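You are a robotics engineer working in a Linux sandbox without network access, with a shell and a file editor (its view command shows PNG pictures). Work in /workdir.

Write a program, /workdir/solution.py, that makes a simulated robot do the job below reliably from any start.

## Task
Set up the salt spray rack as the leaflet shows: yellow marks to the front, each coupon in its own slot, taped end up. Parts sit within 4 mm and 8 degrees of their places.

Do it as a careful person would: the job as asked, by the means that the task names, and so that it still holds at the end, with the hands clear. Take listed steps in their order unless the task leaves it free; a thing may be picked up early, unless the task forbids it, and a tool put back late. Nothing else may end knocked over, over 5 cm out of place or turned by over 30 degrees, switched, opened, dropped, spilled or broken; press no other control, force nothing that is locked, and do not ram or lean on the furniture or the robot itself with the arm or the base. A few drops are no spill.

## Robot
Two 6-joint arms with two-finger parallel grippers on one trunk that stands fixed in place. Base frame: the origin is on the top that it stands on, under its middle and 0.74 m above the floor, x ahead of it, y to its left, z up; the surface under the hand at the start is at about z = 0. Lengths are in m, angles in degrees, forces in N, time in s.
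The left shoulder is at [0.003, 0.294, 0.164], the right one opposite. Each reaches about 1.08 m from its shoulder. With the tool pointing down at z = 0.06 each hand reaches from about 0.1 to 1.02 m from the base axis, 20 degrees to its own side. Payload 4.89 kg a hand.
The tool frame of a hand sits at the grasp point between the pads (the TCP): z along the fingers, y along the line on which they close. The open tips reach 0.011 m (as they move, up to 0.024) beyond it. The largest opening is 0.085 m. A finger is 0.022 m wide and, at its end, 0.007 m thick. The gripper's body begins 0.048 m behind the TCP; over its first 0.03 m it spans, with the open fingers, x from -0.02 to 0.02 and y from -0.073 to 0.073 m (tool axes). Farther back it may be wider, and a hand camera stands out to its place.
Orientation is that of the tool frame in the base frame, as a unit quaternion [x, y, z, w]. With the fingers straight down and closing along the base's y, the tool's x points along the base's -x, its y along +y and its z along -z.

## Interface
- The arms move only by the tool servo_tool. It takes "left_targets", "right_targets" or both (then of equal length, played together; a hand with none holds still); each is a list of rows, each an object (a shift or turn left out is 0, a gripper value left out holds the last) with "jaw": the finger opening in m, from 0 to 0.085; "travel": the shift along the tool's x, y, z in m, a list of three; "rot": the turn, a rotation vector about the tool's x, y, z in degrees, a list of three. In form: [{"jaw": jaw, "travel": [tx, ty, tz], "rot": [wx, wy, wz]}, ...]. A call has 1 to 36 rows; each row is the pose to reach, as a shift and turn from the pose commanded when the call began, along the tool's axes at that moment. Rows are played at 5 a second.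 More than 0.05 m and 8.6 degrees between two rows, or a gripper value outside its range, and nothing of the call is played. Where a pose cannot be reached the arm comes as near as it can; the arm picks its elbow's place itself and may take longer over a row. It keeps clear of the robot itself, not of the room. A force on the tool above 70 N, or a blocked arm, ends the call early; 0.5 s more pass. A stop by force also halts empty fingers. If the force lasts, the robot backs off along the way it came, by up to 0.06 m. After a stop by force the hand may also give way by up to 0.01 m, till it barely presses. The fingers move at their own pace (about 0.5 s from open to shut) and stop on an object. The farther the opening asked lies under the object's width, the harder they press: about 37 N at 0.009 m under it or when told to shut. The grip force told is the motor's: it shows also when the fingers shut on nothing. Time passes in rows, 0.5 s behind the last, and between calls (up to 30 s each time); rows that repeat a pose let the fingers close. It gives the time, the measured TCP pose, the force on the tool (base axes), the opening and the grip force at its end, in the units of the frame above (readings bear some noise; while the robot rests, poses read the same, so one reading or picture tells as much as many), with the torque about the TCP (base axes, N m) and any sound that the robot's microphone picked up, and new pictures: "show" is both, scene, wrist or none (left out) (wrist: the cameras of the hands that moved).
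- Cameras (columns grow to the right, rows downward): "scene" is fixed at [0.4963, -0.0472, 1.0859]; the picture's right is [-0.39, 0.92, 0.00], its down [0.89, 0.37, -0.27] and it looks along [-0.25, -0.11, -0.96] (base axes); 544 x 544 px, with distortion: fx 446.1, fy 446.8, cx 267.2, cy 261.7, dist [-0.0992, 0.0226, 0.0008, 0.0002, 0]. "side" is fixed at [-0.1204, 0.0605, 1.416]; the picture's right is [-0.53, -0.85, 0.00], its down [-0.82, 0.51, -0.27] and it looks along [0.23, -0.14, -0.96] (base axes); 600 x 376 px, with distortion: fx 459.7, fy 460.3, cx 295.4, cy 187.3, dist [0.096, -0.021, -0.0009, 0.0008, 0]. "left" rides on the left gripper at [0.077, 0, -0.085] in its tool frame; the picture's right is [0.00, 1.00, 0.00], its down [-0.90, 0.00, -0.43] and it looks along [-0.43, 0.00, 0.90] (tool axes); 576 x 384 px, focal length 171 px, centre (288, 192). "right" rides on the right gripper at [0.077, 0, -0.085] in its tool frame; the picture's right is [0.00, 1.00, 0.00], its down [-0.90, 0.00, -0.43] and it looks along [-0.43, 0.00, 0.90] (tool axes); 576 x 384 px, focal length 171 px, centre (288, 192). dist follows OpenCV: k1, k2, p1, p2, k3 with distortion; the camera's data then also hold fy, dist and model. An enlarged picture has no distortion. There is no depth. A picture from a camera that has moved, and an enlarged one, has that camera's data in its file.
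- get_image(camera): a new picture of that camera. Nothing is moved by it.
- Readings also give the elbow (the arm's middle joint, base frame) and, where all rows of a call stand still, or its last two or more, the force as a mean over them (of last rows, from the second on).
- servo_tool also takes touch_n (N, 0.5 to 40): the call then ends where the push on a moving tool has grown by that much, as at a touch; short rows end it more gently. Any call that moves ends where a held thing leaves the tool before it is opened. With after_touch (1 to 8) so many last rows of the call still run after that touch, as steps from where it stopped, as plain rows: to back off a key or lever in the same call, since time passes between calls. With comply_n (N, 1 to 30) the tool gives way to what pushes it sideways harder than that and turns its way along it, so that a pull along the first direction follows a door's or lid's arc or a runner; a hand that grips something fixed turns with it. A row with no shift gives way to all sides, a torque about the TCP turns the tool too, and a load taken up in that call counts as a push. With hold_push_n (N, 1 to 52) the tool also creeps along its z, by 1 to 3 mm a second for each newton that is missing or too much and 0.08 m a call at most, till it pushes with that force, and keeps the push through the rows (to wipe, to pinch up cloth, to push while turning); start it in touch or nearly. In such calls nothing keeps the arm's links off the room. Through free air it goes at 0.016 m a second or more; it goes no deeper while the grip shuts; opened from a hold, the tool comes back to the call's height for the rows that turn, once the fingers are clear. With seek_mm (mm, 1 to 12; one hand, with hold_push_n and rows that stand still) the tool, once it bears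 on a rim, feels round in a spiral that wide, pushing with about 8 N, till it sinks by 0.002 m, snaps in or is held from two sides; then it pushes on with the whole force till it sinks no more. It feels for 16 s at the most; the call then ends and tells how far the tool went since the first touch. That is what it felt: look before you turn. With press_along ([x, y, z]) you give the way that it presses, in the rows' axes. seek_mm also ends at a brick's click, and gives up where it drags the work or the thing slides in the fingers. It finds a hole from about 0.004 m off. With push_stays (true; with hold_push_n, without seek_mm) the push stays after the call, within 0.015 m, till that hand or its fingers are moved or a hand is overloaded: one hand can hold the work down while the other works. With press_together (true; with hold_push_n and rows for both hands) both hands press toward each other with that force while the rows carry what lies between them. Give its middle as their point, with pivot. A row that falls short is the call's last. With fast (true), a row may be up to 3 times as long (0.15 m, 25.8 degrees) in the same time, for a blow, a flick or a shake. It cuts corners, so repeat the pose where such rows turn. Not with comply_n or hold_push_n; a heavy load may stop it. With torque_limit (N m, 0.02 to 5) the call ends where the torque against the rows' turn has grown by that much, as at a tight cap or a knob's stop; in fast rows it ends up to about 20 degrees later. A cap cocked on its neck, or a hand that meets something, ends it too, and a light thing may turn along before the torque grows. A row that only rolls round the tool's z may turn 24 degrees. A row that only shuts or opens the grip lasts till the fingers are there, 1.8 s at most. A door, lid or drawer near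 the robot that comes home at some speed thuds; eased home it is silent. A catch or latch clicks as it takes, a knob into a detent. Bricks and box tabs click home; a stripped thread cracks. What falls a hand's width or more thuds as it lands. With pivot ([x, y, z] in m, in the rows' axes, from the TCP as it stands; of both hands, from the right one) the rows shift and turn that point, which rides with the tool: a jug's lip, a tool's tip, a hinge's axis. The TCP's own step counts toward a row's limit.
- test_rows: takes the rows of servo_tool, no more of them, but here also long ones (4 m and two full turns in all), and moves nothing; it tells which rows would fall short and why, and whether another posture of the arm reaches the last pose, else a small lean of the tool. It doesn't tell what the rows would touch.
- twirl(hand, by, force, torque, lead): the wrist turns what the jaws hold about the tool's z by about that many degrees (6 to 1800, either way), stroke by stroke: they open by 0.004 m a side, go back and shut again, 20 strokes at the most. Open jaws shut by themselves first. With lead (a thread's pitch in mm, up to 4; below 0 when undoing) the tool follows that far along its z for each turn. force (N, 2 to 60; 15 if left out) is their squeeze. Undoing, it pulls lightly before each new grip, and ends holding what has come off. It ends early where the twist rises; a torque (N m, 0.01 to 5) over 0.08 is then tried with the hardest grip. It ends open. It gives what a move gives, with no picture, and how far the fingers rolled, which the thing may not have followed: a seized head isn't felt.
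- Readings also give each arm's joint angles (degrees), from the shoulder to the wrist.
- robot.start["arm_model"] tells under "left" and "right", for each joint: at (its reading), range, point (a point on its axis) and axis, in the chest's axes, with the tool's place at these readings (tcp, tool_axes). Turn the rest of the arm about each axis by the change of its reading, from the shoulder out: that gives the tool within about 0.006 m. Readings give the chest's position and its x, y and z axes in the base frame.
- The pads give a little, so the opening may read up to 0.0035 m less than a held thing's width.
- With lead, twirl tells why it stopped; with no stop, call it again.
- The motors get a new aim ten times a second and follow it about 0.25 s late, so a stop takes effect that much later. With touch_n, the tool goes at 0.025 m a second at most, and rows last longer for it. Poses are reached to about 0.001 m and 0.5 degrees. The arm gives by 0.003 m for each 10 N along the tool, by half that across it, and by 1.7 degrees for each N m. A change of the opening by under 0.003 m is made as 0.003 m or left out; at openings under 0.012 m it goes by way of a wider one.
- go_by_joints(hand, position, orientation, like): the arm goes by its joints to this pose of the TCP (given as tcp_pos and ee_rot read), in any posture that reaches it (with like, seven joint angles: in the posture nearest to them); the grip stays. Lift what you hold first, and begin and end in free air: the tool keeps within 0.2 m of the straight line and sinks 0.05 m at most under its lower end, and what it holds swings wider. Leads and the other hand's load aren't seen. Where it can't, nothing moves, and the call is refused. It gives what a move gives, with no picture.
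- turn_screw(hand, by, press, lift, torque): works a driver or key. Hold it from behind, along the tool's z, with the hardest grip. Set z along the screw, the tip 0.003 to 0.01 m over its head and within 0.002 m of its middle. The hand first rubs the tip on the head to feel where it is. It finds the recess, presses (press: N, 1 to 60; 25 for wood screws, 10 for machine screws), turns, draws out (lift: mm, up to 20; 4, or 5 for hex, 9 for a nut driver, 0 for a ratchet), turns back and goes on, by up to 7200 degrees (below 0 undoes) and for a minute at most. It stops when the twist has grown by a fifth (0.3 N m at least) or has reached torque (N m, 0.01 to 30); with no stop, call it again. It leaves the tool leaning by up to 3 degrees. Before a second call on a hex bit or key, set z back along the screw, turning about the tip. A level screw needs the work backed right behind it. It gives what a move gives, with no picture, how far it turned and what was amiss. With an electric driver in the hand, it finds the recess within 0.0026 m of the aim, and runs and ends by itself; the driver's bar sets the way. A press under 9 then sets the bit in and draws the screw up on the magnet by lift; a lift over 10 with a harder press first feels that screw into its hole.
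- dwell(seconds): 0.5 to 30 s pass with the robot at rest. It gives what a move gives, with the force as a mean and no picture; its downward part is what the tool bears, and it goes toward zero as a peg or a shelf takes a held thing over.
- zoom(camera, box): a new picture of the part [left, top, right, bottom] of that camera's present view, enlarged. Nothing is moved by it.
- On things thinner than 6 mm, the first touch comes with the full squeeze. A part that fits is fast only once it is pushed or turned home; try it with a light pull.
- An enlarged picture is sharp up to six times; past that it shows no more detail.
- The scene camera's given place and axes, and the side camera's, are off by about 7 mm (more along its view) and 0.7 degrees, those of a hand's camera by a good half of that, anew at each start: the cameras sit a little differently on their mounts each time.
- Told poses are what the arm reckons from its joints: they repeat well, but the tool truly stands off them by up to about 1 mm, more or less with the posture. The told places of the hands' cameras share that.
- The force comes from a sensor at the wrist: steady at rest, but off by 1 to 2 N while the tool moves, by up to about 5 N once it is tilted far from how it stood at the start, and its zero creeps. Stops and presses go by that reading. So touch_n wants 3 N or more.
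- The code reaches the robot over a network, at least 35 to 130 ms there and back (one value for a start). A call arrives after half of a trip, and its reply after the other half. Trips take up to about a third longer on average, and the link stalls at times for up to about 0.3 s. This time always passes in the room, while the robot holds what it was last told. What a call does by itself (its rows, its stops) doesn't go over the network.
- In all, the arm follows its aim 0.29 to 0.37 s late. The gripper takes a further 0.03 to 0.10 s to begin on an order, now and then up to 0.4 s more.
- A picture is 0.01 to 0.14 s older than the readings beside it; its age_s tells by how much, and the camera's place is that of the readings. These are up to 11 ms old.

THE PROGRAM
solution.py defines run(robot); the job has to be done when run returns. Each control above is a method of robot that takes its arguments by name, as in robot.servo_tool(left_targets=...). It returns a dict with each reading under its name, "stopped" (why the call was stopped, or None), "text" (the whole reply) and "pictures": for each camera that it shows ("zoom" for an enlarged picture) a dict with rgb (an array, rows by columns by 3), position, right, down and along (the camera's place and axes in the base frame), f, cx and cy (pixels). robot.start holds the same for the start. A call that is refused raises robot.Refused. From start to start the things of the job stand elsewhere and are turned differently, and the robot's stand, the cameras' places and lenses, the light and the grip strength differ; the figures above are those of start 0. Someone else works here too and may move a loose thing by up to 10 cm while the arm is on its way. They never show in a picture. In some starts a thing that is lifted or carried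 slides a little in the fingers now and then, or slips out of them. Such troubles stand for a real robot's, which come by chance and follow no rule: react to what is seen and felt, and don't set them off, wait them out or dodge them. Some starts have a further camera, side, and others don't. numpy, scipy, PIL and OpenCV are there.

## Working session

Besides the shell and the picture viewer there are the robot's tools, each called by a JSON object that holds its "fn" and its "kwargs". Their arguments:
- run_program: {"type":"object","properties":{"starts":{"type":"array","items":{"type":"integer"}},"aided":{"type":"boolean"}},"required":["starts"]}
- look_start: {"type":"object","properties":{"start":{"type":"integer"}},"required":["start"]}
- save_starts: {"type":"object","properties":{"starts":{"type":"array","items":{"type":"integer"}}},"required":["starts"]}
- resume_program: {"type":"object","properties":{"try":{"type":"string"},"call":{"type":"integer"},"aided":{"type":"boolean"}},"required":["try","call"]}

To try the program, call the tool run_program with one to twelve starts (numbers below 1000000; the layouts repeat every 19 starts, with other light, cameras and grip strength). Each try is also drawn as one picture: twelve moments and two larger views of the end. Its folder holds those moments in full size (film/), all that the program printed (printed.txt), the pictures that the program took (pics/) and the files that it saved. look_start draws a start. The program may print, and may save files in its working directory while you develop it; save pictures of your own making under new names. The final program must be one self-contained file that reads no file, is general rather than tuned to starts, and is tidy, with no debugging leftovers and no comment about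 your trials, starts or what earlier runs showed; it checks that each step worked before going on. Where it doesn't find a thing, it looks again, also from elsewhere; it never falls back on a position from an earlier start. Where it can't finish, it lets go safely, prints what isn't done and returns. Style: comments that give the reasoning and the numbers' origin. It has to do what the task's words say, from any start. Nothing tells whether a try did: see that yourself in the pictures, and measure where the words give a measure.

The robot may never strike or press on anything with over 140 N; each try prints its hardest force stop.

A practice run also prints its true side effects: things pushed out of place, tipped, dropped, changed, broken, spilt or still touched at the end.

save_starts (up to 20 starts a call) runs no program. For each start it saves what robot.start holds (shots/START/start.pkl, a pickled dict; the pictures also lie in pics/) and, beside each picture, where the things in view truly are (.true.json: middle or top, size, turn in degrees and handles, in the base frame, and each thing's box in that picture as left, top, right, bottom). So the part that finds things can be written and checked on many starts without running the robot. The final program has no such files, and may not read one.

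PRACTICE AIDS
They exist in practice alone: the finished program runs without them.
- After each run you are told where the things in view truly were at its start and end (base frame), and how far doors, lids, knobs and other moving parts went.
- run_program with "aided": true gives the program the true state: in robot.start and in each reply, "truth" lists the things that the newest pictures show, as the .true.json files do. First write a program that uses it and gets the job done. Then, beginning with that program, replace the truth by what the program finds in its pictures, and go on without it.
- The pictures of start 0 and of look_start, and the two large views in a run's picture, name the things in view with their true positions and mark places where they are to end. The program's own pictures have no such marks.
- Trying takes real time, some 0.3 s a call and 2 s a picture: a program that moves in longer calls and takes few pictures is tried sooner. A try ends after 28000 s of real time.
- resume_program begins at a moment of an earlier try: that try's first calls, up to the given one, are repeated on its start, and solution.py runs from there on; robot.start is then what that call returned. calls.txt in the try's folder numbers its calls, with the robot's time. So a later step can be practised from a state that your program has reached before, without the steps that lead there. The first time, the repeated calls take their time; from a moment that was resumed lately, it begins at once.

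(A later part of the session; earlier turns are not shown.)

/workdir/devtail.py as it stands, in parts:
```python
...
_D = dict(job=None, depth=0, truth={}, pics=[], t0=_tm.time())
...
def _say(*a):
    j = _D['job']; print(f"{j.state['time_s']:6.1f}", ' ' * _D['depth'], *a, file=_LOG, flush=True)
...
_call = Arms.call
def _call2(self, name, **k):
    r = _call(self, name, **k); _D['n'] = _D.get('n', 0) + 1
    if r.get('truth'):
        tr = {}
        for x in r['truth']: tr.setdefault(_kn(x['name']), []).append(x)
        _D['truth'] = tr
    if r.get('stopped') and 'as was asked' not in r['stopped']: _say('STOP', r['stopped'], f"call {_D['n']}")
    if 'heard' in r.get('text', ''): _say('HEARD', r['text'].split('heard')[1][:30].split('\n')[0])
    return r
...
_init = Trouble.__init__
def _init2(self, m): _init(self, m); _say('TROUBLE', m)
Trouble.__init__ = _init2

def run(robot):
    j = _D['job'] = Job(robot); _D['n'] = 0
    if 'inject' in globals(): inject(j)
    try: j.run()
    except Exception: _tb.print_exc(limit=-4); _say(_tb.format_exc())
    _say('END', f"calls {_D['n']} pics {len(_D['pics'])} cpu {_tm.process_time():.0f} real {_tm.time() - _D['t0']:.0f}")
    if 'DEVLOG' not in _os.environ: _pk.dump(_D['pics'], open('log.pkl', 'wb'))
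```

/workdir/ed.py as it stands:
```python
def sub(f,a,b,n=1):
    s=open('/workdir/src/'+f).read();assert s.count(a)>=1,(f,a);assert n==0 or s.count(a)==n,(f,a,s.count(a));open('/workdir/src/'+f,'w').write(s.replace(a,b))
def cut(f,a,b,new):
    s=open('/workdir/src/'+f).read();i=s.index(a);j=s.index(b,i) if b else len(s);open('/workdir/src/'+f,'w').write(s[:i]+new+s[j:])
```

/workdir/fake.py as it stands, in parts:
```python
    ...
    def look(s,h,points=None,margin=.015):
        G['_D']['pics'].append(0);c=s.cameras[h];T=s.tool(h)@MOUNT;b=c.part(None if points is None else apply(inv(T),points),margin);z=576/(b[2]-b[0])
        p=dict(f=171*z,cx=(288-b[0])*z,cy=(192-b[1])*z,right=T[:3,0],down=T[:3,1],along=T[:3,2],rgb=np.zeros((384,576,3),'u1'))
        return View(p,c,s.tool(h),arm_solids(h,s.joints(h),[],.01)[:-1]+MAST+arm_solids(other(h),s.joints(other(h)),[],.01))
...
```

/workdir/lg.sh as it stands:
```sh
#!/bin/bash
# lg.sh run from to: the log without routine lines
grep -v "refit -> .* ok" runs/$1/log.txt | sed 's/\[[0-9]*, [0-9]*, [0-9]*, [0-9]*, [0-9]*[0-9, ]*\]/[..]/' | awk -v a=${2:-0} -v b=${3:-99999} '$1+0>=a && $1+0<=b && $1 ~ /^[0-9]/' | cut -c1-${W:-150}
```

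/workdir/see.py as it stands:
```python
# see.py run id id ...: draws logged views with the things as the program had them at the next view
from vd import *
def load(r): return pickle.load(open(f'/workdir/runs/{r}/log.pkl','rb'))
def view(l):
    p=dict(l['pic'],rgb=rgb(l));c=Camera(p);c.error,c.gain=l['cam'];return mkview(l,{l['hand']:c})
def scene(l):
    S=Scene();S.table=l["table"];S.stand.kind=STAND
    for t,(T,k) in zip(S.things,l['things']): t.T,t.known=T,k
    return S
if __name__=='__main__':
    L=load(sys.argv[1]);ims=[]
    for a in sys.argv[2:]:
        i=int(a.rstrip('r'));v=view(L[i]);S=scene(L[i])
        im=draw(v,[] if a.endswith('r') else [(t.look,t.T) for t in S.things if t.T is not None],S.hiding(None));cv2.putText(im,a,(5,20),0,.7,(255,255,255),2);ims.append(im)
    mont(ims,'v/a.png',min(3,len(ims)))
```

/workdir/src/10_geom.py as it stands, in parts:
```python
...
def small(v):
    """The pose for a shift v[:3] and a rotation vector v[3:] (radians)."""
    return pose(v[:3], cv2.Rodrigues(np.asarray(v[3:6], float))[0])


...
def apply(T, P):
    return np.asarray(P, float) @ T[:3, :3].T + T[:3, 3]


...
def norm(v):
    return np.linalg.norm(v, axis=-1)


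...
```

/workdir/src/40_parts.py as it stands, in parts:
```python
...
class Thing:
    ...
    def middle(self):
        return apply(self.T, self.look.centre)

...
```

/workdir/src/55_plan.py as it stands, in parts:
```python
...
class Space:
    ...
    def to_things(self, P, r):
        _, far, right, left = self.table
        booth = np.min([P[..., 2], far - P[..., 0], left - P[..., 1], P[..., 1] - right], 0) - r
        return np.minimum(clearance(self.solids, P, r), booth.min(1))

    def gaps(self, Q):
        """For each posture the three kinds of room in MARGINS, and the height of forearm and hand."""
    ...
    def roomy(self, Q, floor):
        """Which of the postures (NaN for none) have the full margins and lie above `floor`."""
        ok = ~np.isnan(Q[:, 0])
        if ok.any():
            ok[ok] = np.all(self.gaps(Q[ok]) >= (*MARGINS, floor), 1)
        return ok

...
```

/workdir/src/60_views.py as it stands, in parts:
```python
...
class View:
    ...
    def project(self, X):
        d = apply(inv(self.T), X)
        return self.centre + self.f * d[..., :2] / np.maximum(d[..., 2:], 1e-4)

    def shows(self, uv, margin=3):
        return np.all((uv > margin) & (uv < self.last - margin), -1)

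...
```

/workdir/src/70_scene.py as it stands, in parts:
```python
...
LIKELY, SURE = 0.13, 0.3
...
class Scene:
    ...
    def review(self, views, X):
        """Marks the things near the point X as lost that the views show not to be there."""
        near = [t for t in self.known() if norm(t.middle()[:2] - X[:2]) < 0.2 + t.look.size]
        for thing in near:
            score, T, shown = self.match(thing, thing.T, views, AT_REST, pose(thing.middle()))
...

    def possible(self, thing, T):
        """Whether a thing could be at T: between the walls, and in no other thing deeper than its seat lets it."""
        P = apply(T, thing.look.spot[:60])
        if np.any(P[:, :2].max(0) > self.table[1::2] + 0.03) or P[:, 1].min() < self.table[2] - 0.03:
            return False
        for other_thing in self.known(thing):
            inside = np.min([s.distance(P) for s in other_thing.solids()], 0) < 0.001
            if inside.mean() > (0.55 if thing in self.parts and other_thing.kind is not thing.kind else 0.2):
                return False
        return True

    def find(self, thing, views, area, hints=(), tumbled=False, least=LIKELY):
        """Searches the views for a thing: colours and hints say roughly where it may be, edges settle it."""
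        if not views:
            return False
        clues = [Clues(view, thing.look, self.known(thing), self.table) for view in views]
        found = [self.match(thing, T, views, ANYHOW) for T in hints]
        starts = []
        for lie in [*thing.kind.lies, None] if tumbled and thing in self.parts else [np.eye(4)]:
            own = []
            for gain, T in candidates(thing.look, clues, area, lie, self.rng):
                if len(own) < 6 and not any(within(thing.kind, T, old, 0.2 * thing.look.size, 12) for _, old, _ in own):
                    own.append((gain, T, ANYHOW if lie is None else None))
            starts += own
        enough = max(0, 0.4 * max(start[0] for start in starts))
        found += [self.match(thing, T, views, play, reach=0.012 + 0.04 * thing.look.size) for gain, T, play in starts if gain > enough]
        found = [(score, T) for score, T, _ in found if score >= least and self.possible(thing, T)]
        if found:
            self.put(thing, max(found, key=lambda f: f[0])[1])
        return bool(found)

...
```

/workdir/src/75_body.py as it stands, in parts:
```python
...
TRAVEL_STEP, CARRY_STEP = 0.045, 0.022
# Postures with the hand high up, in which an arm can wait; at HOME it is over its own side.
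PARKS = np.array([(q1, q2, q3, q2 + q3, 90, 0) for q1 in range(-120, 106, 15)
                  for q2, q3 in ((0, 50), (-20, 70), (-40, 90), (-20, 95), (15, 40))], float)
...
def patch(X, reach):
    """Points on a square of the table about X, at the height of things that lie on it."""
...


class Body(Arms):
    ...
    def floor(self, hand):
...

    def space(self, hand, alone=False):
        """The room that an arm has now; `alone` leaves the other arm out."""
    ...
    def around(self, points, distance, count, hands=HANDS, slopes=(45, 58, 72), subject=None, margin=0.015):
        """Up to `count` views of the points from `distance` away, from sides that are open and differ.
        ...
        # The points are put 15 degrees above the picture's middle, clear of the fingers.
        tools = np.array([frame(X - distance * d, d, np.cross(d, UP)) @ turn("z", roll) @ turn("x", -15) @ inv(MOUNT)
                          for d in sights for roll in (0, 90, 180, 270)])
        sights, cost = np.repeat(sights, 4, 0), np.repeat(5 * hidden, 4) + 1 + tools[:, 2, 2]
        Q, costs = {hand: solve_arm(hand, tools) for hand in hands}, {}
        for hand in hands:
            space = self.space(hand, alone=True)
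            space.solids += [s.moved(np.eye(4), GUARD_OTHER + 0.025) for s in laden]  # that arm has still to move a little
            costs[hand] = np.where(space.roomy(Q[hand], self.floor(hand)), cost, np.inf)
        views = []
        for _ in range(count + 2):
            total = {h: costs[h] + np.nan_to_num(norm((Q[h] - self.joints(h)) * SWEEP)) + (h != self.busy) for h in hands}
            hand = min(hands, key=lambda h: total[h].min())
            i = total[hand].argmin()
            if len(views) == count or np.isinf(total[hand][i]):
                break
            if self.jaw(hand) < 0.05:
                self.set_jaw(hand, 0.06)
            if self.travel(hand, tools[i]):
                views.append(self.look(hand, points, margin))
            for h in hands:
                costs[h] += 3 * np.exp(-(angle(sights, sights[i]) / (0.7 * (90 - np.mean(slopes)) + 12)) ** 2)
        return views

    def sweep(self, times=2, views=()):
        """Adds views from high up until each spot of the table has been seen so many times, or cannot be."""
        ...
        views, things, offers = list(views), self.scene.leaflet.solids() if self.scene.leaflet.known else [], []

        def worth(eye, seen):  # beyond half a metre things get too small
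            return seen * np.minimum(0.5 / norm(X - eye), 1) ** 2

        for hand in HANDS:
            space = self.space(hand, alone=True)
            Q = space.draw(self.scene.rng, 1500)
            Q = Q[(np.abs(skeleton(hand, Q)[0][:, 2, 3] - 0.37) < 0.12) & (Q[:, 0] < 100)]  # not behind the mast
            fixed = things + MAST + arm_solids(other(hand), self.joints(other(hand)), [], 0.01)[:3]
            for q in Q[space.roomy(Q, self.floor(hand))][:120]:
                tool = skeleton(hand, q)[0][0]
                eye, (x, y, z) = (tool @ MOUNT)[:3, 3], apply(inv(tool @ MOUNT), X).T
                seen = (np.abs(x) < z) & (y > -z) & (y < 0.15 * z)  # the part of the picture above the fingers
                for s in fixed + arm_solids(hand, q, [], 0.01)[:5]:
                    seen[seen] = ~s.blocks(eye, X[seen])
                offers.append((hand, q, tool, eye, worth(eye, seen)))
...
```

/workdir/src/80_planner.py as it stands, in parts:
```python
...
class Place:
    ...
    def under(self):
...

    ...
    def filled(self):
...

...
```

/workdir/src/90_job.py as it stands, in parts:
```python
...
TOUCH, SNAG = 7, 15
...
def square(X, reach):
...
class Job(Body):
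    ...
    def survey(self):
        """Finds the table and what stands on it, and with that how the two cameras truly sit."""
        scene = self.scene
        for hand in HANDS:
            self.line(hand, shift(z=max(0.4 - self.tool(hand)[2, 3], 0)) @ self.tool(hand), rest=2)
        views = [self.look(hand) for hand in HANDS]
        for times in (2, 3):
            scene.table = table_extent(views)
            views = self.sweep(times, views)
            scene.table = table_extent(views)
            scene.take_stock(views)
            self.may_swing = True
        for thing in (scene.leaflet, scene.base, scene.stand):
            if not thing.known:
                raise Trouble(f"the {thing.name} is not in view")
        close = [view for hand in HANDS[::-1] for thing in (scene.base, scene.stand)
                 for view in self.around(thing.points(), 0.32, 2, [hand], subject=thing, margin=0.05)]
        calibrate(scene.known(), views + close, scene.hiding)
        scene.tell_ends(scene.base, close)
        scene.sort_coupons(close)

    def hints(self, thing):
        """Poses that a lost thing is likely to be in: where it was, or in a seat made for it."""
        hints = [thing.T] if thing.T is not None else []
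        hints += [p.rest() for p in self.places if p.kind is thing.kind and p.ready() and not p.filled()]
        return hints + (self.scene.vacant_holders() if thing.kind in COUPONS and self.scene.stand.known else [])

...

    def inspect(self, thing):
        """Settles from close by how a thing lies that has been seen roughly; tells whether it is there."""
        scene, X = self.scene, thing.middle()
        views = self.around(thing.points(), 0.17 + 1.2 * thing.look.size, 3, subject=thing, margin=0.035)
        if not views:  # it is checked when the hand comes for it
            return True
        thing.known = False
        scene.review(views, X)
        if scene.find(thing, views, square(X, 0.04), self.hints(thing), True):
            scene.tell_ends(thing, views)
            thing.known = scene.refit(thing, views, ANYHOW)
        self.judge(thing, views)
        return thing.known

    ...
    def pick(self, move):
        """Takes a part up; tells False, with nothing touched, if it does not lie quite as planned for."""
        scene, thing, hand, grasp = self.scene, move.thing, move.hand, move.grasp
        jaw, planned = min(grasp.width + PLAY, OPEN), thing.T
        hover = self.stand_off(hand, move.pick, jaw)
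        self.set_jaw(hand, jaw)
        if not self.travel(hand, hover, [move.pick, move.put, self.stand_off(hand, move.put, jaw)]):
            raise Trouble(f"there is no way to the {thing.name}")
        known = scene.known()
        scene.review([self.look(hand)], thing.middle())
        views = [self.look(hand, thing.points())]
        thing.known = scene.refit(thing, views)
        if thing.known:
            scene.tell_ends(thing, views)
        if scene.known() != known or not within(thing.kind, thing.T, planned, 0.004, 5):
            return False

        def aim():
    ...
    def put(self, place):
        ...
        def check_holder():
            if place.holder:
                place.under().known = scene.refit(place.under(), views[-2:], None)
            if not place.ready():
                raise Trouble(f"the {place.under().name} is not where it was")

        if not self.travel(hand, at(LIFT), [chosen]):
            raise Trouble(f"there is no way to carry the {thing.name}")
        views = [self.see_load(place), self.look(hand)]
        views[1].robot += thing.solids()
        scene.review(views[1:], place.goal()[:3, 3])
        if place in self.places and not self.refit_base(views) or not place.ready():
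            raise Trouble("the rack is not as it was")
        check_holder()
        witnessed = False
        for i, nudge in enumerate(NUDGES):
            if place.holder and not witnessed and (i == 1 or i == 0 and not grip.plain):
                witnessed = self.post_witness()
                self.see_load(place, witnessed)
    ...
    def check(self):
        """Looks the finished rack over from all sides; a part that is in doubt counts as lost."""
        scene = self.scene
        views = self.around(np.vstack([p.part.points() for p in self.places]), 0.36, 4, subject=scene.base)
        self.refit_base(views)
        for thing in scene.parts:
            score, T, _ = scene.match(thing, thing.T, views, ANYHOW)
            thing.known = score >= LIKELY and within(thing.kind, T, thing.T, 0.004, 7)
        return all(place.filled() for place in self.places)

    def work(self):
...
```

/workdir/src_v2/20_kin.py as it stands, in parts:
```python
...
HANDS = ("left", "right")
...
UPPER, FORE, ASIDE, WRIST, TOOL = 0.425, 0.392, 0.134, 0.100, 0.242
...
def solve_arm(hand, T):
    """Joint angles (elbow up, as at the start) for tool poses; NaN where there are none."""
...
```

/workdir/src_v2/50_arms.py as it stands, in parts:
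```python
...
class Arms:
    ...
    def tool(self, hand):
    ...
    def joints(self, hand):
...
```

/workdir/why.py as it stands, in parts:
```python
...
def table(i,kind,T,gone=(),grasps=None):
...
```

View /workdir/v/a.png

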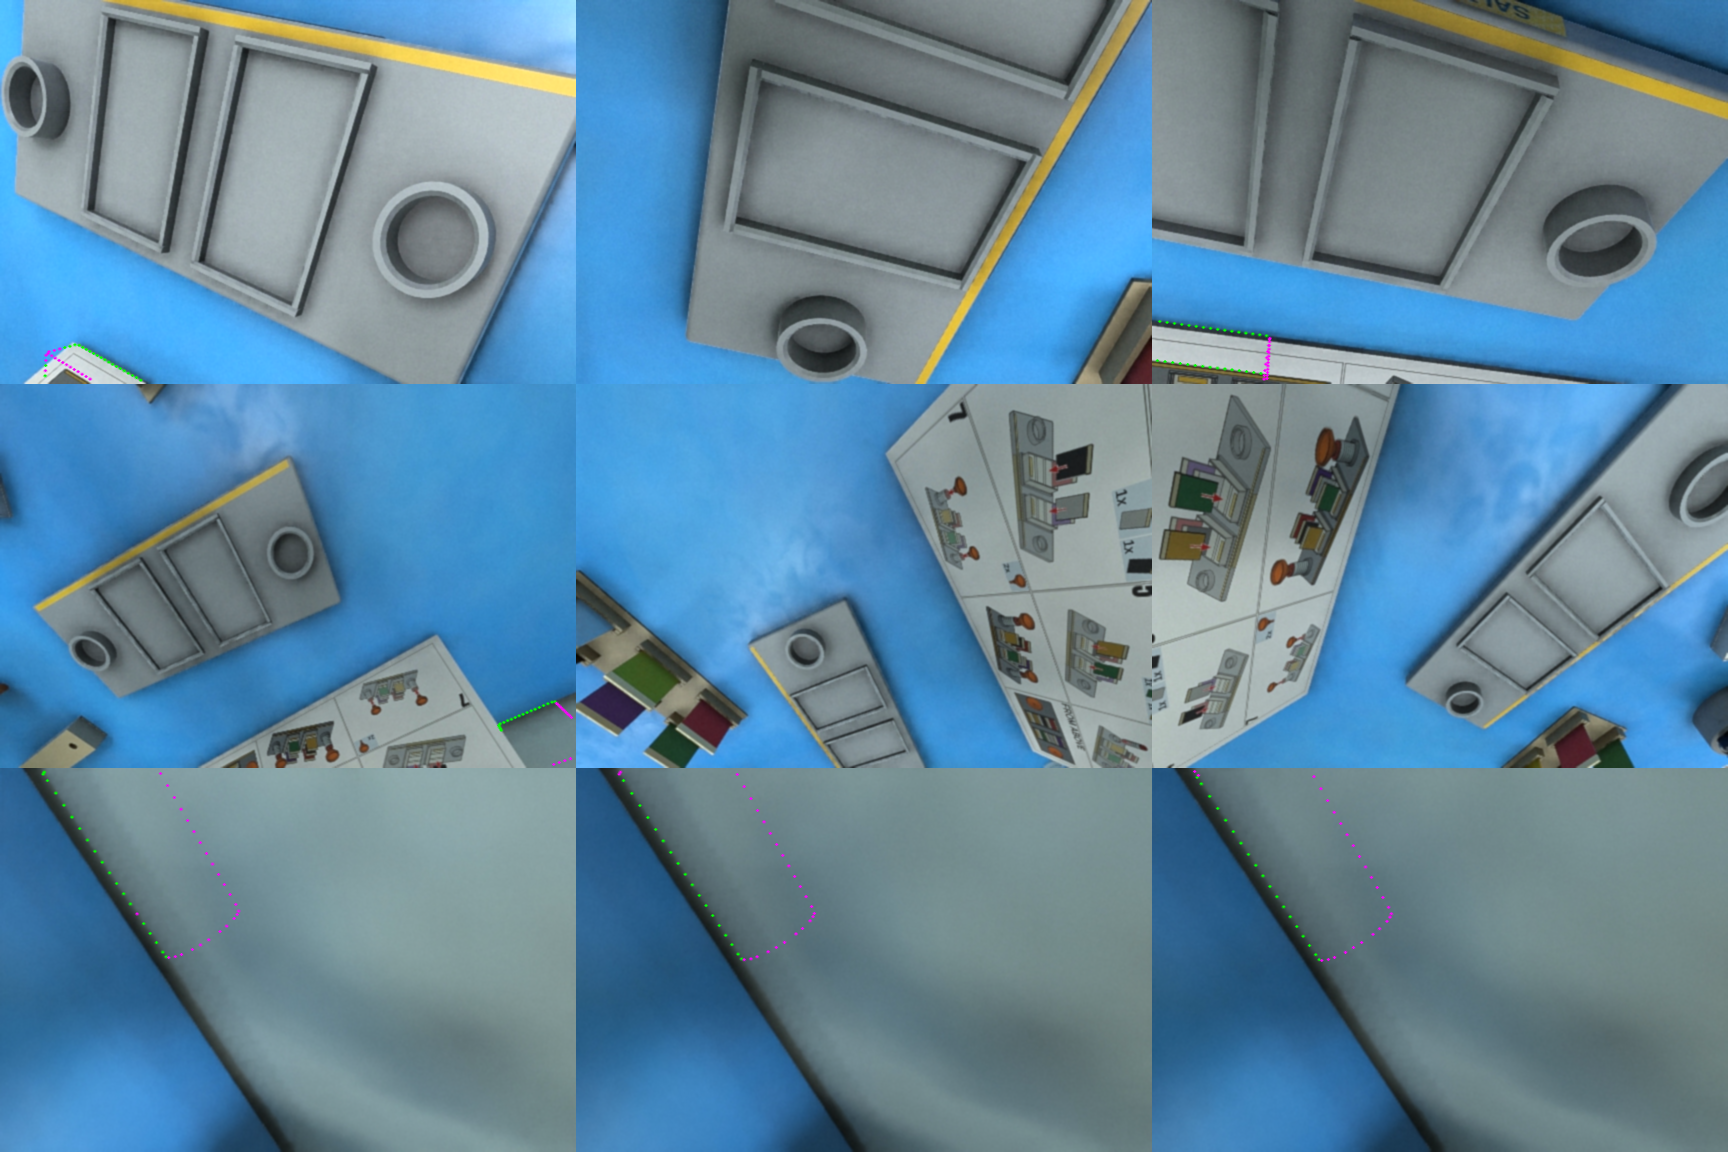

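```bash
cd /workdir; python3 - <<'EOF'
from ed import *
sub('70_scene.py','''    def find(self, thing, views, area, hints=(), tumbled=False, least=LIKELY):
        """Searches the views for a thing: colours and hints say roughly where it may be, edges settle it."""
''','''    def find(self, thing, views, area, hints=(), tumbled=False, least=LIKELY, not_at=()):
        """Searches the views for a thing: colours and hints say roughly where it may be, edges settle it."""
        def admitted(T):
            X = apply(T, thing.look.centre)
            in_view = any(view.shows(view.project(X)) for view in views)
            return in_view and all(norm(X - wrong) > 0.02 for wrong in not_at) and self.possible(thing, T)

''')
sub('70_scene.py','if score >= least and self.possible(thing, T)]','if score >= least and admitted(T)]')
sub('70_scene.py','''        if np.any(P[:, :2].max(0) > self.table[1::2] + 0.03) or P[:, 1].min() < self.table[2] - 0.03:
            return False
''','''        _, far, right, left = self.table
        beyond = np.max([P[:, 0] - far, P[:, 1] - left, right - P[:, 1]], 0)
        if beyond.max() > 0.03 or beyond.mean() > 0.005:
            return False
''')
cut('90_job.py','''        scene = self.scene
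        if thing.T is not None:
            X = thing.middle()''','    def inspect(','''        scene, was, wrong = self.scene, thing.T, []

        def found(views, area):
            for _ in range(3):
                if not scene.find(thing, views, area, self.hints(thing), True, not_at=wrong):
                    break
                wrong.append(thing.middle())
                if self.inspect(thing):
                    return True
                thing.T = was
            return False

        if was is not None:
            X = thing.middle()
            views = self.around(patch(X, 0.13), 0.34, 3, slopes=(55, 68, 80))
            scene.review(views, X)
            if found(views, square(X, 0.22)):
                return True
        return found(self.sweep(), scene.table)

''')
EOF
./mk.sh devtail.py; export OMP_NUM_THREADS=1; python3 fake.py 2 17 | cut -c1-300
```

```text
2199 solution.py
17 0 20s 571 comb:r2.1 comb:l6.0 purp:l2.0 blac:l8.5D red:l3.7 blac:r6.7F nick:r8.8F gree:r0.5 bras:r6.5F coll:r0.5 coll:r1.1 funn:r0.3 funn:r0.3 [] ['False', 'True', 'True'] NOROUTE
2 0 21s 510 comb:r2.1 comb:l3.3 red:r0.5 purp:r0.6 nick:r0.7 blac:r5.8F bras:r0.4 gree:r0.5 coll:r0.3 coll:r1.0 funn:l0.4 funn:r0.7 [] ['True'] NOROUTE
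```

{"fn": "run_program", "kwargs": {"starts": [2,17,14,16,9,6], "aided": true}}

```text
start 2: the program ran to its end; ended at 816 s after 506 calls; force stops 0; side effects: none; picture: runs/017_start2/film.png
truly, at the start (base frame, m): salt rack base middle [0.315, 0.004, 0.017], turned -101.0 degrees; brass test coupon middle [0.175, 0.208, 0.042], turned -90.0 degrees; black test coupon middle [0.107, 0.29, 0.042], turned -90.0 degrees; red test coupon middle [0.174, 0.126, 0.042], turned -90.0 degrees; green test coupon middle [0.106, 0.126, 0.042], turned -90.0 degrees; nickel test coupon middle [0.175, 0.29, 0.042], turned -90.0 degrees; purple test coupon middle [0.107, 0.208, 0.042], turned -90.0 degrees; slotted comb middle [0.108, -0.092, 0.013], turned -47.0 degrees; fog collector middle [0.315, -0.482, 0.038], turned -43.0 degrees; fog funnel middle [0.252, -0.285, 0.036], turned 166.0 degrees; slotted comb middle [0.13, -0.279, 0.013], turned -141.0 degrees; fog collector middle [0.523, -0.262, 0.038], turned 70.0 degrees; fog funnel middle [0.456, -0.408, 0.036], turned 35.0 degrees; leaflet middle [0.549, 0.081, 0.133], turned -94.0 degrees; funnel rest middle [0.36, -0.31, 0.017], turned -90.0 degrees
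truly, at the end (base frame, m): salt rack base middle [0.315, 0.004, 0.017], turned -101.0 degrees; brass test coupon middle [0.304, 0.052, 0.058], turned -101.0 degrees; black test coupon middle [0.334, 0.046, 0.058], turned -101.0 degrees; red test coupon middle [0.363, 0.04, 0.058], turned -101.0 degrees; green test coupon middle [0.288, -0.035, 0.058], turned -101.0 degrees; nickel test coupon middle [0.317, -0.041, 0.058], turned -101.0 degrees; purple test coupon middle [0.347, -0.046, 0.058], turned -101.0 degrees; slotted comb middle [0.307, -0.038, 0.031], turned -101.0 degrees; fog collector middle [0.34, 0.127, 0.056], turned 20.0 degrees; fog funnel middle [0.292, -0.118, 0.103], turned 166.0 degrees; slotted comb middle [0.323, 0.048, 0.031], turned -101.0 degrees; fog collector middle [0.292, -0.119, 0.056], turned 90.0 degrees; fog funnel middle [0.34, 0.127, 0.103], turned 96.0 degrees
The rack is set up.

start 17: the program ran to its end; ended at 952 s after 555 calls; force stops 0; side effects: none; picture: runs/017_start17/film.png
truly, at the start (base frame, m): salt rack base middle [0.171, 0.245, 0.017], turned 5.0 degrees; brass test coupon middle [0.426, 0.477, 0.042], turned -114.0 degrees; black test coupon middle [0.398, 0.579, 0.042], turned -114.0 degrees; red test coupon middle [0.393, 0.402, 0.042], turned -114.0 degrees; green test coupon middle [0.331, 0.429, 0.042], turned -114.0 degrees; nickel test coupon middle [0.46, 0.551, 0.042], turned -114.0 degrees; purple test coupon middle [0.364, 0.504, 0.042], turned -114.0 degrees; slotted comb middle [0.287, -0.24, 0.013], turned -101.0 degrees; fog collector middle [0.259, -0.01, 0.038], turned -143.0 degrees; fog funnel middle [0.137, 0.074, 0.036], turned -53.0 degrees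; slotted comb middle [0.019, -0.116, 0.013], turned 135.0 degrees; fog collector middle [0.272, -0.114, 0.038], turned 41.0 degrees; fog funnel middle [0.315, 0.074, 0.036], turned 10.0 degrees; coupon stand middle [0.395, 0.49, 0.01], turned -114.0 degrees; leaflet middle [0.6, 0.037, 0.133], turned -88.0 degrees; funnel rest middle [0.41, -0.16, 0.017], turned -90.0 degrees
truly, at the end (base frame, m): salt rack base middle [0.171, 0.245, 0.017], turned 5.0 degrees; brass test coupon middle [0.129, 0.222, 0.058], turned 5.0 degrees; black test coupon middle [0.128, 0.252, 0.058], turned 5.0 degrees; red test coupon middle [0.124, 0.282, 0.058], turned -175.0 degrees; green test coupon middle [0.217, 0.229, 0.058], turned -175.0 degrees; nickel test coupon middle [0.215, 0.259, 0.058], turned 5.0 degrees; purple test coupon middle [0.211, 0.289, 0.058], turned -175.0 degrees; slotted comb middle [0.215, 0.249, 0.031], turned 5.0 degrees; fog collector middle [0.047, 0.234, 0.056], turned -109.0 degrees; fog funnel middle [0.048, 0.234, 0.103], turned -22.0 degrees; slotted comb middle [0.128, 0.242, 0.031], turned 5.0 degrees; fog collector middle [0.296, 0.257, 0.056], turned 165.0 degrees; fog funnel middle [0.296, 0.257, 0.103], turned -111.0 degrees
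The rack is set up.

start 14: the program ran to its end; ended at 929 s after 523 calls; force stops 0; side effects: none; picture: runs/017_start14/film.png
truly, at the start (base frame, m): salt rack base middle [0.152, 0.186, 0.017], turned 4.0 degrees; brass test coupon middle [0.281, 0.452, 0.042], turned -84.0 degrees; black test coupon middle [0.205, 0.526, 0.042], turned -84.0 degrees; red test coupon middle [0.29, 0.37, 0.042], turned -84.0 degrees; green test coupon middle [0.222, 0.363, 0.042], turned -84.0 degrees; nickel test coupon middle [0.273, 0.533, 0.042], turned -84.0 degrees; purple test coupon middle [0.213, 0.445, 0.042], turned -84.0 degrees; slotted comb middle [0.149, -0.162, 0.013], turned -86.0 degrees; fog collector middle [0.233, -0.008, 0.038], turned -62.0 degrees; fog funnel middle [0.313, -0.255, 0.036], turned -74.0 degrees; slotted comb middle [0.379, -0.069, 0.013], turned 45.0 degrees; fog collector middle [0.418, -0.235, 0.038], turned -55.0 degrees; fog funnel middle [0.306, -0.402, 0.036], turned 114.0 degrees; leaflet middle [0.562, 0.089, 0.133], turned -91.0 degrees; coupon stand middle [0.247, 0.448, 0.01], turned -84.0 degrees
truly, at the end (base frame, m): salt rack base middle [0.152, 0.186, 0.017], turned 4.0 degrees; brass test coupon middle [0.109, 0.163, 0.058], turned 4.0 degrees; black test coupon middle [0.106, 0.193, 0.058], turned -176.0 degrees; red test coupon middle [0.105, 0.223, 0.058], turned -176.0 degrees; green test coupon middle [0.197, 0.17, 0.058], turned -176.0 degrees; nickel test coupon middle [0.195, 0.199, 0.058], turned 4.0 degrees; purple test coupon middle [0.193, 0.229, 0.058], turned -176.0 degrees; slotted comb middle [0.108, 0.183, 0.031], turned 4.0 degrees; fog collector middle [0.276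, 0.195, 0.056], turned -59.0 degrees; fog funnel middle [0.276, 0.195, 0.103], turned -15.0 degrees; slotted comb middle [0.196, 0.189, 0.031], turned 4.0 degrees; fog collector middle [0.027, 0.177, 0.056], turned -66.0 degrees; fog funnel middle [0.028, 0.177, 0.103], turned 53.0 degrees
The rack is set up.

start 16: the program ran to its end; ended at 868 s after 493 calls; force stops 0; side effects: none; picture: runs/017_start16/film.png
truly, at the start (base frame, m): salt rack base middle [0.365, -0.048, 0.017], turned -86.0 degrees; brass test coupon middle [0.203, 0.221, 0.042], turned -69.0 degrees; black test coupon middle [0.111, 0.273, 0.042], turned -69.0 degrees; red test coupon middle [0.232, 0.144, 0.042], turned -69.0 degrees; green test coupon middle [0.169, 0.12, 0.042], turned -69.0 degrees; nickel test coupon middle [0.175, 0.297, 0.042], turned -69.0 degrees; purple test coupon middle [0.14, 0.197, 0.042], turned -69.0 degrees; slotted comb middle [0.288, -0.344, 0.013], turned -166.0 degrees; fog collector middle [0.485, -0.331, 0.038], turned -124.0 degrees; fog funnel middle [0.403, -0.565, 0.036], turned 163.0 degrees; slotted comb middle [0.078, -0.117, 0.013], turned -142.0 degrees; fog collector middle [0.184, -0.416, 0.038], turned 0.0 degrees; fog funnel middle [0.507, -0.45, 0.036], turned -8.0 degrees; funnel rest middle [0.41, -0.36, 0.017], turned -90.0 degrees; leaflet middle [0.591, -0.049, 0.133], turned -83.0 degrees
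truly, at the end (base frame, m): salt rack base middle [0.365, -0.048, 0.017], turned -86.0 degrees; brass test coupon middle [0.342, -0.007, 0.058], turned -86.0 degrees; black test coupon middle [0.371, -0.004, 0.058], turned 94.0 degrees; red test coupon middle [0.401, -0.002, 0.058], turned -86.0 degrees; green test coupon middle [0.348, -0.094, 0.058], turned -86.0 degrees; nickel test coupon middle [0.378, -0.091, 0.058], turned 94.0 degrees; purple test coupon middle [0.408, -0.089, 0.058], turned -86.0 degrees; slotted comb middle [0.361, -0.005, 0.031], turned -86.0 degrees; fog collector middle [0.374, -0.173, 0.056], turned -104.0 degrees; fog funnel middle [0.356, 0.077, 0.103], turned -91.0 degrees; slotted comb middle [0.368, -0.092, 0.031], turned -86.0 degrees; fog collector middle [0.356, 0.076, 0.056], turned -100.0 degrees; fog funnel middle [0.374, -0.173, 0.103], turned 22.0 degrees; funnel rest middle [0.41, -0.36, 0.017], turned -90.0 degrees
The rack is set up.

start 9: the program ran to its end; ended at 1050 s after 573 calls; force stops 0; side effects: none; picture: runs/017_start9/film.png
truly, at the start (base frame, m): salt rack base middle [0.163, 0.013, 0.017], turned 101.0 degrees; brass test coupon middle [0.249, 0.337, 0.042], turned -80.0 degrees; black test coupon middle [0.168, 0.406, 0.042], turned -80.0 degrees; red test coupon middle [0.263, 0.256, 0.042], turned -80.0 degrees; green test coupon middle [0.196, 0.244, 0.042], turned -80.0 degrees; nickel test coupon middle [0.235, 0.417, 0.042], turned -80.0 degrees; purple test coupon middle [0.182, 0.325, 0.042], turned -80.0 degrees; slotted comb middle [0.382, -0.021, 0.013], turned 7.0 degrees; fog collector middle [0.114, -0.306, 0.038], turned 139.0 degrees; fog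 funnel middle [0.499, -0.202, 0.036], turned -86.0 degrees; slotted comb middle [0.267, -0.384, 0.013], turned 56.0 degrees; fog collector middle [0.344, -0.142, 0.038], turned -38.0 degrees; fog funnel middle [0.356, -0.242, 0.036], turned 51.0 degrees; leaflet middle [0.6, 0.15, 0.133], turned -95.0 degrees; funnel rest middle [0.41, -0.26, 0.017], turned -90.0 degrees
truly, at the end (base frame, m): salt rack base middle [0.163, 0.013, 0.017], turned 101.0 degrees; brass test coupon middle [0.191, -0.025, 0.058], turned -79.0 degrees; black test coupon middle [0.162, -0.032, 0.058], turned -79.0 degrees; red test coupon middle [0.132, -0.037, 0.058], turned -79.0 degrees; green test coupon middle [0.175, 0.06, 0.058], turned -80.0 degrees; nickel test coupon middle [0.145, 0.054, 0.058], turned -80.0 degrees; purple test coupon middle [0.116, 0.049, 0.058], turned -80.0 degrees; slotted comb middle [0.172, -0.03, 0.031], turned 101.0 degrees; fog collector middle [0.14, 0.135, 0.056], turned 14.0 degrees; fog funnel middle [0.14, 0.135, 0.103], turned -26.0 degrees; slotted comb middle [0.155, 0.056, 0.031], turned 100.0 degrees; fog collector middle [0.187, -0.11, 0.056], turned -13.0 degrees; fog funnel middle [0.187, -0.109, 0.103], turned 81.0 degrees
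Trouble: the right arm fell short.
Trouble: the left arm fell short.
The rack is set up.

start 6: the program ran to its end; ended at 809 s after 464 calls; force stops 0; side effects: none; picture: runs/017_start6/film.png
truly, at the start (base frame, m): salt rack base middle [0.229, 0.035, 0.017], turned -145.0 degrees; brass test coupon middle [0.332, 0.374, 0.042], turned -58.0 degrees; black test coupon middle [0.231, 0.407, 0.042], turned -58.0 degrees; red test coupon middle [0.376, 0.305, 0.042], turned -58.0 degrees; green test coupon middle [0.319, 0.268, 0.042], turned -58.0 degrees; nickel test coupon middle [0.289, 0.443, 0.042], turned -58.0 degrees; purple test coupon middle [0.275, 0.337, 0.042], turned -58.0 degrees; slotted comb middle [0.075, -0.211, 0.013], turned -40.0 degrees; fog collector middle [0.286, -0.457, 0.038], turned -88.0 degrees; fog funnel middle [0.202, -0.369, 0.036], turned 103.0 degrees; slotted comb middle [0.302, -0.335, 0.013], turned -164.0 degrees; fog collector middle [0.229, -0.227, 0.038], turned 139.0 degrees; fog funnel middle [0.602, -0.286, 0.036], turned 63.0 degrees; leaflet middle [0.591, 0.011, 0.133], turned -92.0 degrees; funnel rest middle [0.41, -0.26, 0.017], turned -90.0 degrees; coupon stand middle [0.304, 0.356, 0.01], turned -58.0 degrees
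truly, at the end (base frame, m): salt rack base middle [0.229, 0.035, 0.017], turned -145.0 degrees; brass test coupon middle [0.254, 0.076, 0.058], turned -145.0 degrees; black test coupon middle [0.271, 0.052, 0.058], turned -145.0 degrees; red test coupon middle [0.289, 0.027, 0.058], turned -145.0 degrees; green test coupon middle [0.183, 0.026, 0.058], turned -145.0 degrees; nickel test coupon middle [0.2, 0.001, 0.058], turned -145.0 degrees; purple test coupon middle [0.217, -0.023, 0.058], turned -145.0 degrees; slotted comb middle [0.193, 0.01, 0.031], turned -145.0 degrees; fog collector middle [0.333, 0.105, 0.056], turned -8.0 degrees; fog funnel middle [0.126, -0.037, 0.103], turned 13.0 degrees; slotted comb middle [0.265, 0.06, 0.031], turned -145.0 degrees; fog collector middle [0.126, -0.037, 0.056], turned 142.0 degrees; fog funnel middle [0.332, 0.106, 0.103], turned 108.0 degrees
The rack is set up.
```

```bash
cd /workdir; cat > an.sh <<'EOF'
#!/bin/bash
# an.sh RUN...: the unusual lines of logs
for r in "$@"; do echo "== $r"; grep -E "TROUBLE|STOP|HEARD|GONE|SLID|NOT |FAILED|REPLAN|DETOUR|ASIDE|TOUCH|NO ROUTE|search |witness|judge False|END|Error|insert (False|True short by (1[0-9]|[2-9][0-9]))" runs/$r/log.txt | sed 's/\[[0-9]*, [0-9]*, [0-9]*, [0-9]*, [0-9]*[0-9, ]*\]/[..]/; s/  */ /g' | cut -c1-${W:-125}; done
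EOF
chmod +x an.sh; ./an.sh 017_start{2,17,14,16,9,6}
```

```text
== 017_start2
 269.8 drive -> NO ROUTE left [ 75.1 -20.1 95.1 75.1 90.1 27.8] [ 77. 25.2 98.8 137.5 96.5 25.2] [3s]
 502.1 post_witness -> True [0.21, 0.07, 0.26] 
 563.4 refit -> comb FAILED 0.09 [91] [323, 48, 31] tilt 0 yaw -101 ERR [0.3 0.3 0.1] true tilt 0 yaw -101 
 815.5 END calls 506 pics 136 cpu 93 real 649
== 017_start17
 356.4 pick black left cost 8.4 g5 w50 lean 29/30 DETOUR call 180
 378.9 put black ASIDE call 196
 501.7 drive -> NO ROUTE left [ 60.3 -39.9 90. 50.1 90. 157.8] [ 100.3 -19.9 120.3 70.7 116.9 -115.4] 
 501.7 drive -> NO ROUTE left [ 60.3 -39.9 90. 50.1 90. 157.8] [157.9 -14.2 136.9 68. 134.1 58.9] 
 501.7 drive -> NO ROUTE left [ 60.3 -39.9 90. 50.1 90. 157.8] [ 100.3 -19.9 120.3 70.7 116.9 -115.4] 
 501.7 drive -> NO ROUTE left [ 60.3 -39.9 90. 50.1 90. 157.8] [ 87.3 -19.1 98.7 59.7 109.4 137.5] 
 501.7 drive -> NO ROUTE left [ 60.3 -39.9 90. 50.1 90. 157.8] [ 87.3 -19.1 98.7 59.7 109.4 137.5] 
 501.7 drive -> NO ROUTE left [ 60.3 -39.9 90. 50.1 90. 157.8] [153. -11.3 113.1 54.8 121.8 153.8] 
 501.7 drive -> NO ROUTE left [ 60.3 -39.9 90. 50.1 90. 157.8] [ 131.8 -7.5 81.8 43.6 115.7 -113. ] 
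 501.7 drive -> NO ROUTE left [ 60.3 -39.9 90. 50.1 90. 157.8] [129.5 18.4 72.6 40.2 113.1 162.3] 
 501.7 drive -> NO ROUTE left [ 60.3 -39.9 90. 50.1 90. 157.8] [157.1 -36.3 91.7 41.4 113.9 121.7] 
 501.7 post_witness -> False [0.01, 0.24, 0.5] 
 558.0 held 0.64 [85] SLID [-6.5 -0.3 -6.6] [-0. 0.1 0.3] [-0.5 3.8 8.1] true tilt 20 yaw 5
 562.5 post_witness -> True [0.14, 0.24, 0.3] 
 562.5 held 0.57 [88, 89] SLID [6.4 0.3 6.3] [ 0. 0. -0.6] [-0.2 0.5 -0.4] true tilt 20 yaw 5
 669.9 post_witness -> True [-0.01, 0.22, 0.26] 
 780.8 GONE ['funnel'] [129]
 780.8 refit -> funnel FAILED 0.00 [130] [315, 75, 36] tilt 0 yaw -3 ERR [-132.2 -21.1 19. ] true tilt 68 yaw -11 
 780.8 pick -> REPLAN 
 780.8 search funnel call 459
 811.9 search -> True [448, 93, 17] tilt 68 yaw -72 ERR [0.2 0.1 0.1] true tilt 68 yaw -30 [5s]
 835.5 GONE ['comb'] [142]
 851.7 search comb call 500
 876.2 search -> True [127, 241, 31] tilt 0 yaw 5 ERR [-0.5 -0.6 0.1] true tilt 0 yaw 5 [5s]
 952.0 END calls 555 pics 163 cpu 110 real 778
== 017_start14
 10.2 drive -> NO ROUTE left [-26.5 -39.9 105.4 67.2 65.9 -38.6] [-26. -35.3 111. 79.9 99.4 -79.1] 
 74.7 drive -> NO ROUTE left [-30. 14.9 40.2 55.2 89.9 -95. ] [105. -20. 70. 50. 90. -95.] 
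 74.7 drive -> NO ROUTE left [-30. 14.9 40.2 55.2 89.9 -95. ] [ 15. -20. 95. 75. 90. -95.] 
 108.6 drive -> NO ROUTE left [ -0.1 -20.1 70.1 50.1 90. -95.2] [-30. 15. 40. 55. 90. -95.2] 
 108.6 drive -> NO ROUTE left [ -0.1 -20.1 70.1 50.1 90. -95.2] [-45. 0. 50. 50. 90. -95.2] 
 496.2 post_witness -> True [0.13, 0.18, 0.29] 
 549.8 drive -> NO ROUTE left [ 60. -19.9 69.8 49.9 90. 99.4] [124.5 -0.4 97.8 57.9 120.7 -31.7] [2s]
 549.8 drive -> NO ROUTE left [ 60. -19.9 69.8 49.9 90. 99.4] [127.4 6.2 96.3 55.5 121.6 154. ] [2s]
 549.8 drive -> NO ROUTE left [ 60. -19.9 69.8 49.9 90. 99.4] [150.2 -9.9 112.5 59. 126.7 147.8] [2s]
 549.8 drive -> NO ROUTE left [ 60. -19.9 69.8 49.9 90. 99.4] [ 130.9 -3.1 78.1 46.2 117.8 -117.1] [2s]
 549.8 drive -> NO ROUTE left [ 60. -19.9 69.8 49.9 90. 99.4] [ 140.2 29.7 68.6 36.9 119.7 -100.2] [2s]
 549.8 drive -> NO ROUTE left [ 60. -19.9 69.8 49.9 90. 99.4] [ 130.9 -3.1 78.1 46.2 117.8 -117.1] [2s]
 549.8 post_witness -> False [0.07, 0.13, 0.57] [14s]
 579.5 drive -> NO ROUTE left [ 60. -19.9 69.8 49.9 90. 99.4] [ 75. -20. 70. 50. 90. 99.4] [2s]
 579.5 drive -> NO ROUTE left [ 60. -19.9 69.8 49.9 90. 99.4] [ 90. -20. 70. 50. 90. 99.4] [2s]
 587.7 drive -> NO ROUTE left [ 60. -19.9 69.8 49.9 90. 99.4] [ 75. -20. 70. 50. 90. 99.4] [2s]
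 587.7 drive -> NO ROUTE left [ 60. -19.9 69.8 49.9 90. 99.4] [ 90. -20. 70. 50. 90. 99.4] [2s]
 929.2 END calls 523 pics 136 cpu 121 real 742
== 017_start16
 293.6 insert True short by 12.1 call 137
 299.0 post_witness -> True [0.46, -0.14, 0.17] 
 520.2 post_witness -> True [0.25, 0.02, 0.26] 
 867.8 END calls 493 pics 140 cpu 87 real 677
== 017_start9
 153.5 TROUBLE the right arm fell short
 160.5 drive -> NO ROUTE left [ -15. 15. 39.9 55. 89.9 -142.7] [ 105. -20. 70. 50. 90. -142.7] 
 160.5 drive -> NO ROUTE left [ -15. 15. 39.9 55. 89.9 -142.7] [ -15. -40. 90. 50. 90. -142.7] 
 671.8 TROUBLE the left arm fell short
1049.8 END calls 573 pics 154 cpu 108 real 795
== 017_start6
 252.1 held 0.59 [39] SLID [ 0. -0.3 6.9] [ 0.1 0. -0.2] [-0.9 -0.7 -0.2] true tilt 1 yaw -145
 530.0 held 0.58 [85] SLID [2. 0.2 4.3] [-0.4 1.4 -0.2] [-1.7 0.4 0.3] true tilt 18 yaw -145
 809.1 END calls 464 pics 133 cpu 87 real 638
```

```bash
cd /workdir; W=190 ./lg.sh 017_start9 135 162; W=190 ./lg.sh 017_start9 655 700;  W=170 ./lg.sh 017_start17 812 880; grep -n "short" runs/017_start9/calls.txt | head; head -3 runs/017_start9/calls.txt; export OMP_NUM_THREADS=1; python3 see.py 017_start17 142 142r; cp v/a.png v/b.png
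```

```text
 153.5   TROUBLE the right arm fell short
 153.5  recover call 66
 157.9  survey 
 160.5   drive -> NO ROUTE left [ -15.    15.    39.9   55.    89.9 -142.7] [ 105.   -20.    70.    50.    90.  -142.7] 
 160.5   drive -> NO ROUTE left [ -15.    15.    39.9   55.    89.9 -142.7] [ -15.   -40.    90.    50.    90.  -142.7] 
 671.8   TROUBLE the left arm fell short
 671.8  recover call 336
 676.6  pick black left cost 10.4 g45 w50 lean 61/40  call 338
 831.2   held 0.61 [140]  [0. 0. 0.] [0. 0. 0.]  [-0.4  0.1 -0.1] true tilt 0 yaw -52
 831.2  put funnel  call 485
 835.5   held 0.76 [141]  [ 0.1  0.8 -0.1] [-0.7  0.1 -0.1]  [ 0.6  0.5 -0.4] true tilt 1 yaw -22
 835.5   GONE ['comb'] [142]
 840.2   held 0.72 [143]  [-0.1 -0.5 -0. ] [ 0.1 -0.1 -0.1]  [ 0.1 -0.1 -0.7] true tilt 0 yaw -22
 848.7   insert True short by 7.6 call 497
 851.7   judge True [-0.1  0.4  0.8] 0.2
 851.7  put -> filled 
 851.7  search comb call 500
 863.2   find -> comb True 0.34 [145, 146, 147] [127, 242, 30] tilt 1 yaw 5 ERR [-0.7  0.  -1. ] true tilt 0 yaw 5 
 863.2   inspect comb
 876.2    find -> comb True 0.46 [148, 149, 150] [128, 242, 31] tilt 0 yaw 5 ERR [-0.5 -0.1 -0.1] true tilt 0 yaw 5 
 876.2    judge True [ 0.1  0.5 -0.3] 0.2
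 876.2   inspect -> True [127, 241, 31] tilt 0 yaw 5 ERR [-0.5 -0.6  0.1] true tilt 0 yaw 5 [2s]
 876.2  search -> True [127, 241, 31] tilt 0 yaw 5 ERR [-0.5 -0.6  0.1] true tilt 0 yaw 5 [5s]
 876.2  pick funnel right cost 2.0 g1 w56 lean 53/15  call 513
1 1.7 s servo_tool
2 3.9 s servo_tool
3 4.0 s zoom
```

View /workdir/v/b.png

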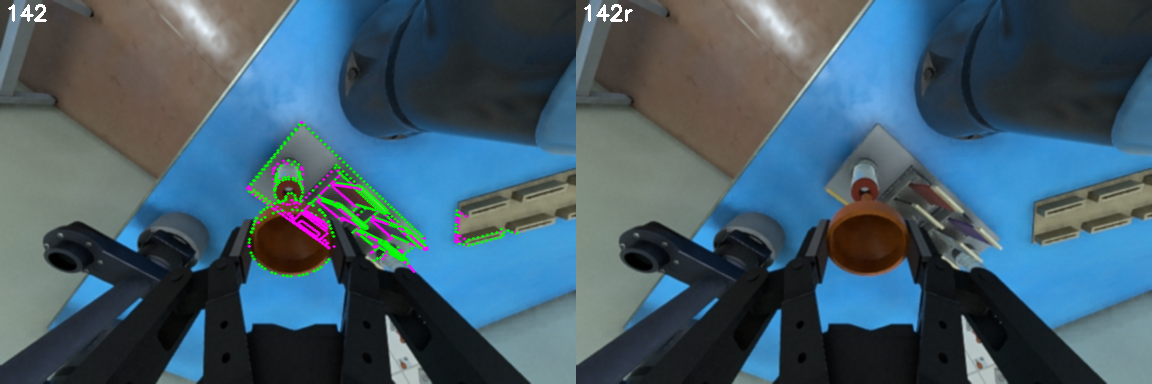

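```bash
cd /workdir; python3 - <<'EOF'
from ed import *
sub('90_job.py','''    def hints(self, thing):''','''    def vouch(self):
        """A part that others still sit in is there, however little of it shows."""
        for place in self.places:
            if place.filled() and place.under() in self.scene.parts:
                place.under().known = True

    def review(self, views, X):
        self.scene.review(views, X)
        self.vouch()

    def hints(self, thing):''')
sub('90_job.py','''            scene.review(views, X)
            if found''','''            self.review(views, X)
            if found''')
sub('90_job.py','''        thing.known = False
        scene.review(views, X)
''','''        self.review(views, X)
        thing.known = False
''')
sub('90_job.py','scene.review([self.look(hand)], thing.middle())','self.review([self.look(hand)], thing.middle())')
sub('90_job.py','scene.review(views[1:], place','self.review(views[1:], place')
sub('90_job.py','''views[-2:], None)
''','''views[-2:], None)
                self.vouch()
''')
sub('90_job.py','''0.004, 7)
        return all''','''0.004, 7)
        self.vouch()
        return all''')
sub('75_body.py','''np.where(space.roomy(Q[hand], self.floor(hand)), cost, np.inf)''','''np.where(space.roomy(Q[hand], self.floor(hand)) & (Q[hand][:, 0] < BEFORE_MAST), cost, np.inf)''')
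sub('75_body.py','''(Q[:, 0] < 100)]  # not behind the mast''','''(Q[:, 0] < BEFORE_MAST)]''')
sub('75_body.py','''# Postures with the hand high up,''','''BEFORE_MAST = 106  # the first joint turns up to here before the mast is in the arm's way
# Postures with the hand high up,''')
sub('75_body.py','range(-120, 106, 15)','range(-120, BEFORE_MAST, 15)')
sub('75_body.py','''                views.append(self.look(hand, points, margin))
            for h in hands:''','''                views.append(self.look(hand, points, margin))
            costs[hand][i] = np.inf
            for h in hands:''')
s=open('devtail.py').read()
s=s.replace("    r = _call(self, name, **k); _D['n'] = _D.get('n', 0) + 1\n","    q0 = {h: self.joints(h) for h in HANDS}; T0 = {h: self.tool(h) for h in HANDS}\n    r = _call(self, name, **k); _D['n'] = _D.get('n', 0) + 1; _D['last'] = (q0, T0, k, r.get('text', ''))\n")
s=s.replace("def _init2(self, m): _init(self, m); _say('TROUBLE', m)","""def _init2(self, m):
    _init(self, m); _say('TROUBLE', m)
    if 'short' in m:
        q0, T0, k, text = _D['last']; j = _D['job']; h = m.split()[1]; rows = k[h + '_targets']
        Q = solve_arm(h, [T0[h] @ small([*r['travel'], *np.radians(r['rot'])]) for r in rows])
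        _say('DETAIL', text[:500].replace('\\n', ' | '), '\\n from', q0, '\\n now', j.joints(h), '\\n', np.column_stack([Q, j.space(h).gaps(np.nan_to_num(Q)) * 1e3]))""")
open('devtail.py','w').write(s)
EOF
./mk.sh devtail.py; export OMP_NUM_THREADS=1; python3 fake.py 14 17 | cut -c1-300
```

```text
2219 solution.py
14 0 23s 684 comb:r1.9 comb:l2.0 purp:r1.0 red:r1.3 nick:r6.5F blac:r8.0F gree:r0.4 bras:r1.1 coll:r0.4 coll:l0.9 funn:r0.7 funn:l1.1 [] ['True', 'True'] NOROUTE
17 0 24s 571 comb:r2.1 comb:l6.0 purp:l2.0 blac:l8.5D red:l3.7 blac:r6.7F nick:r8.8F gree:r0.5 bras:r6.5F coll:r0.5 coll:r1.1 funn:r0.3 funn:r0.3 [] ['False', 'True', 'True'] NOROUTE
```

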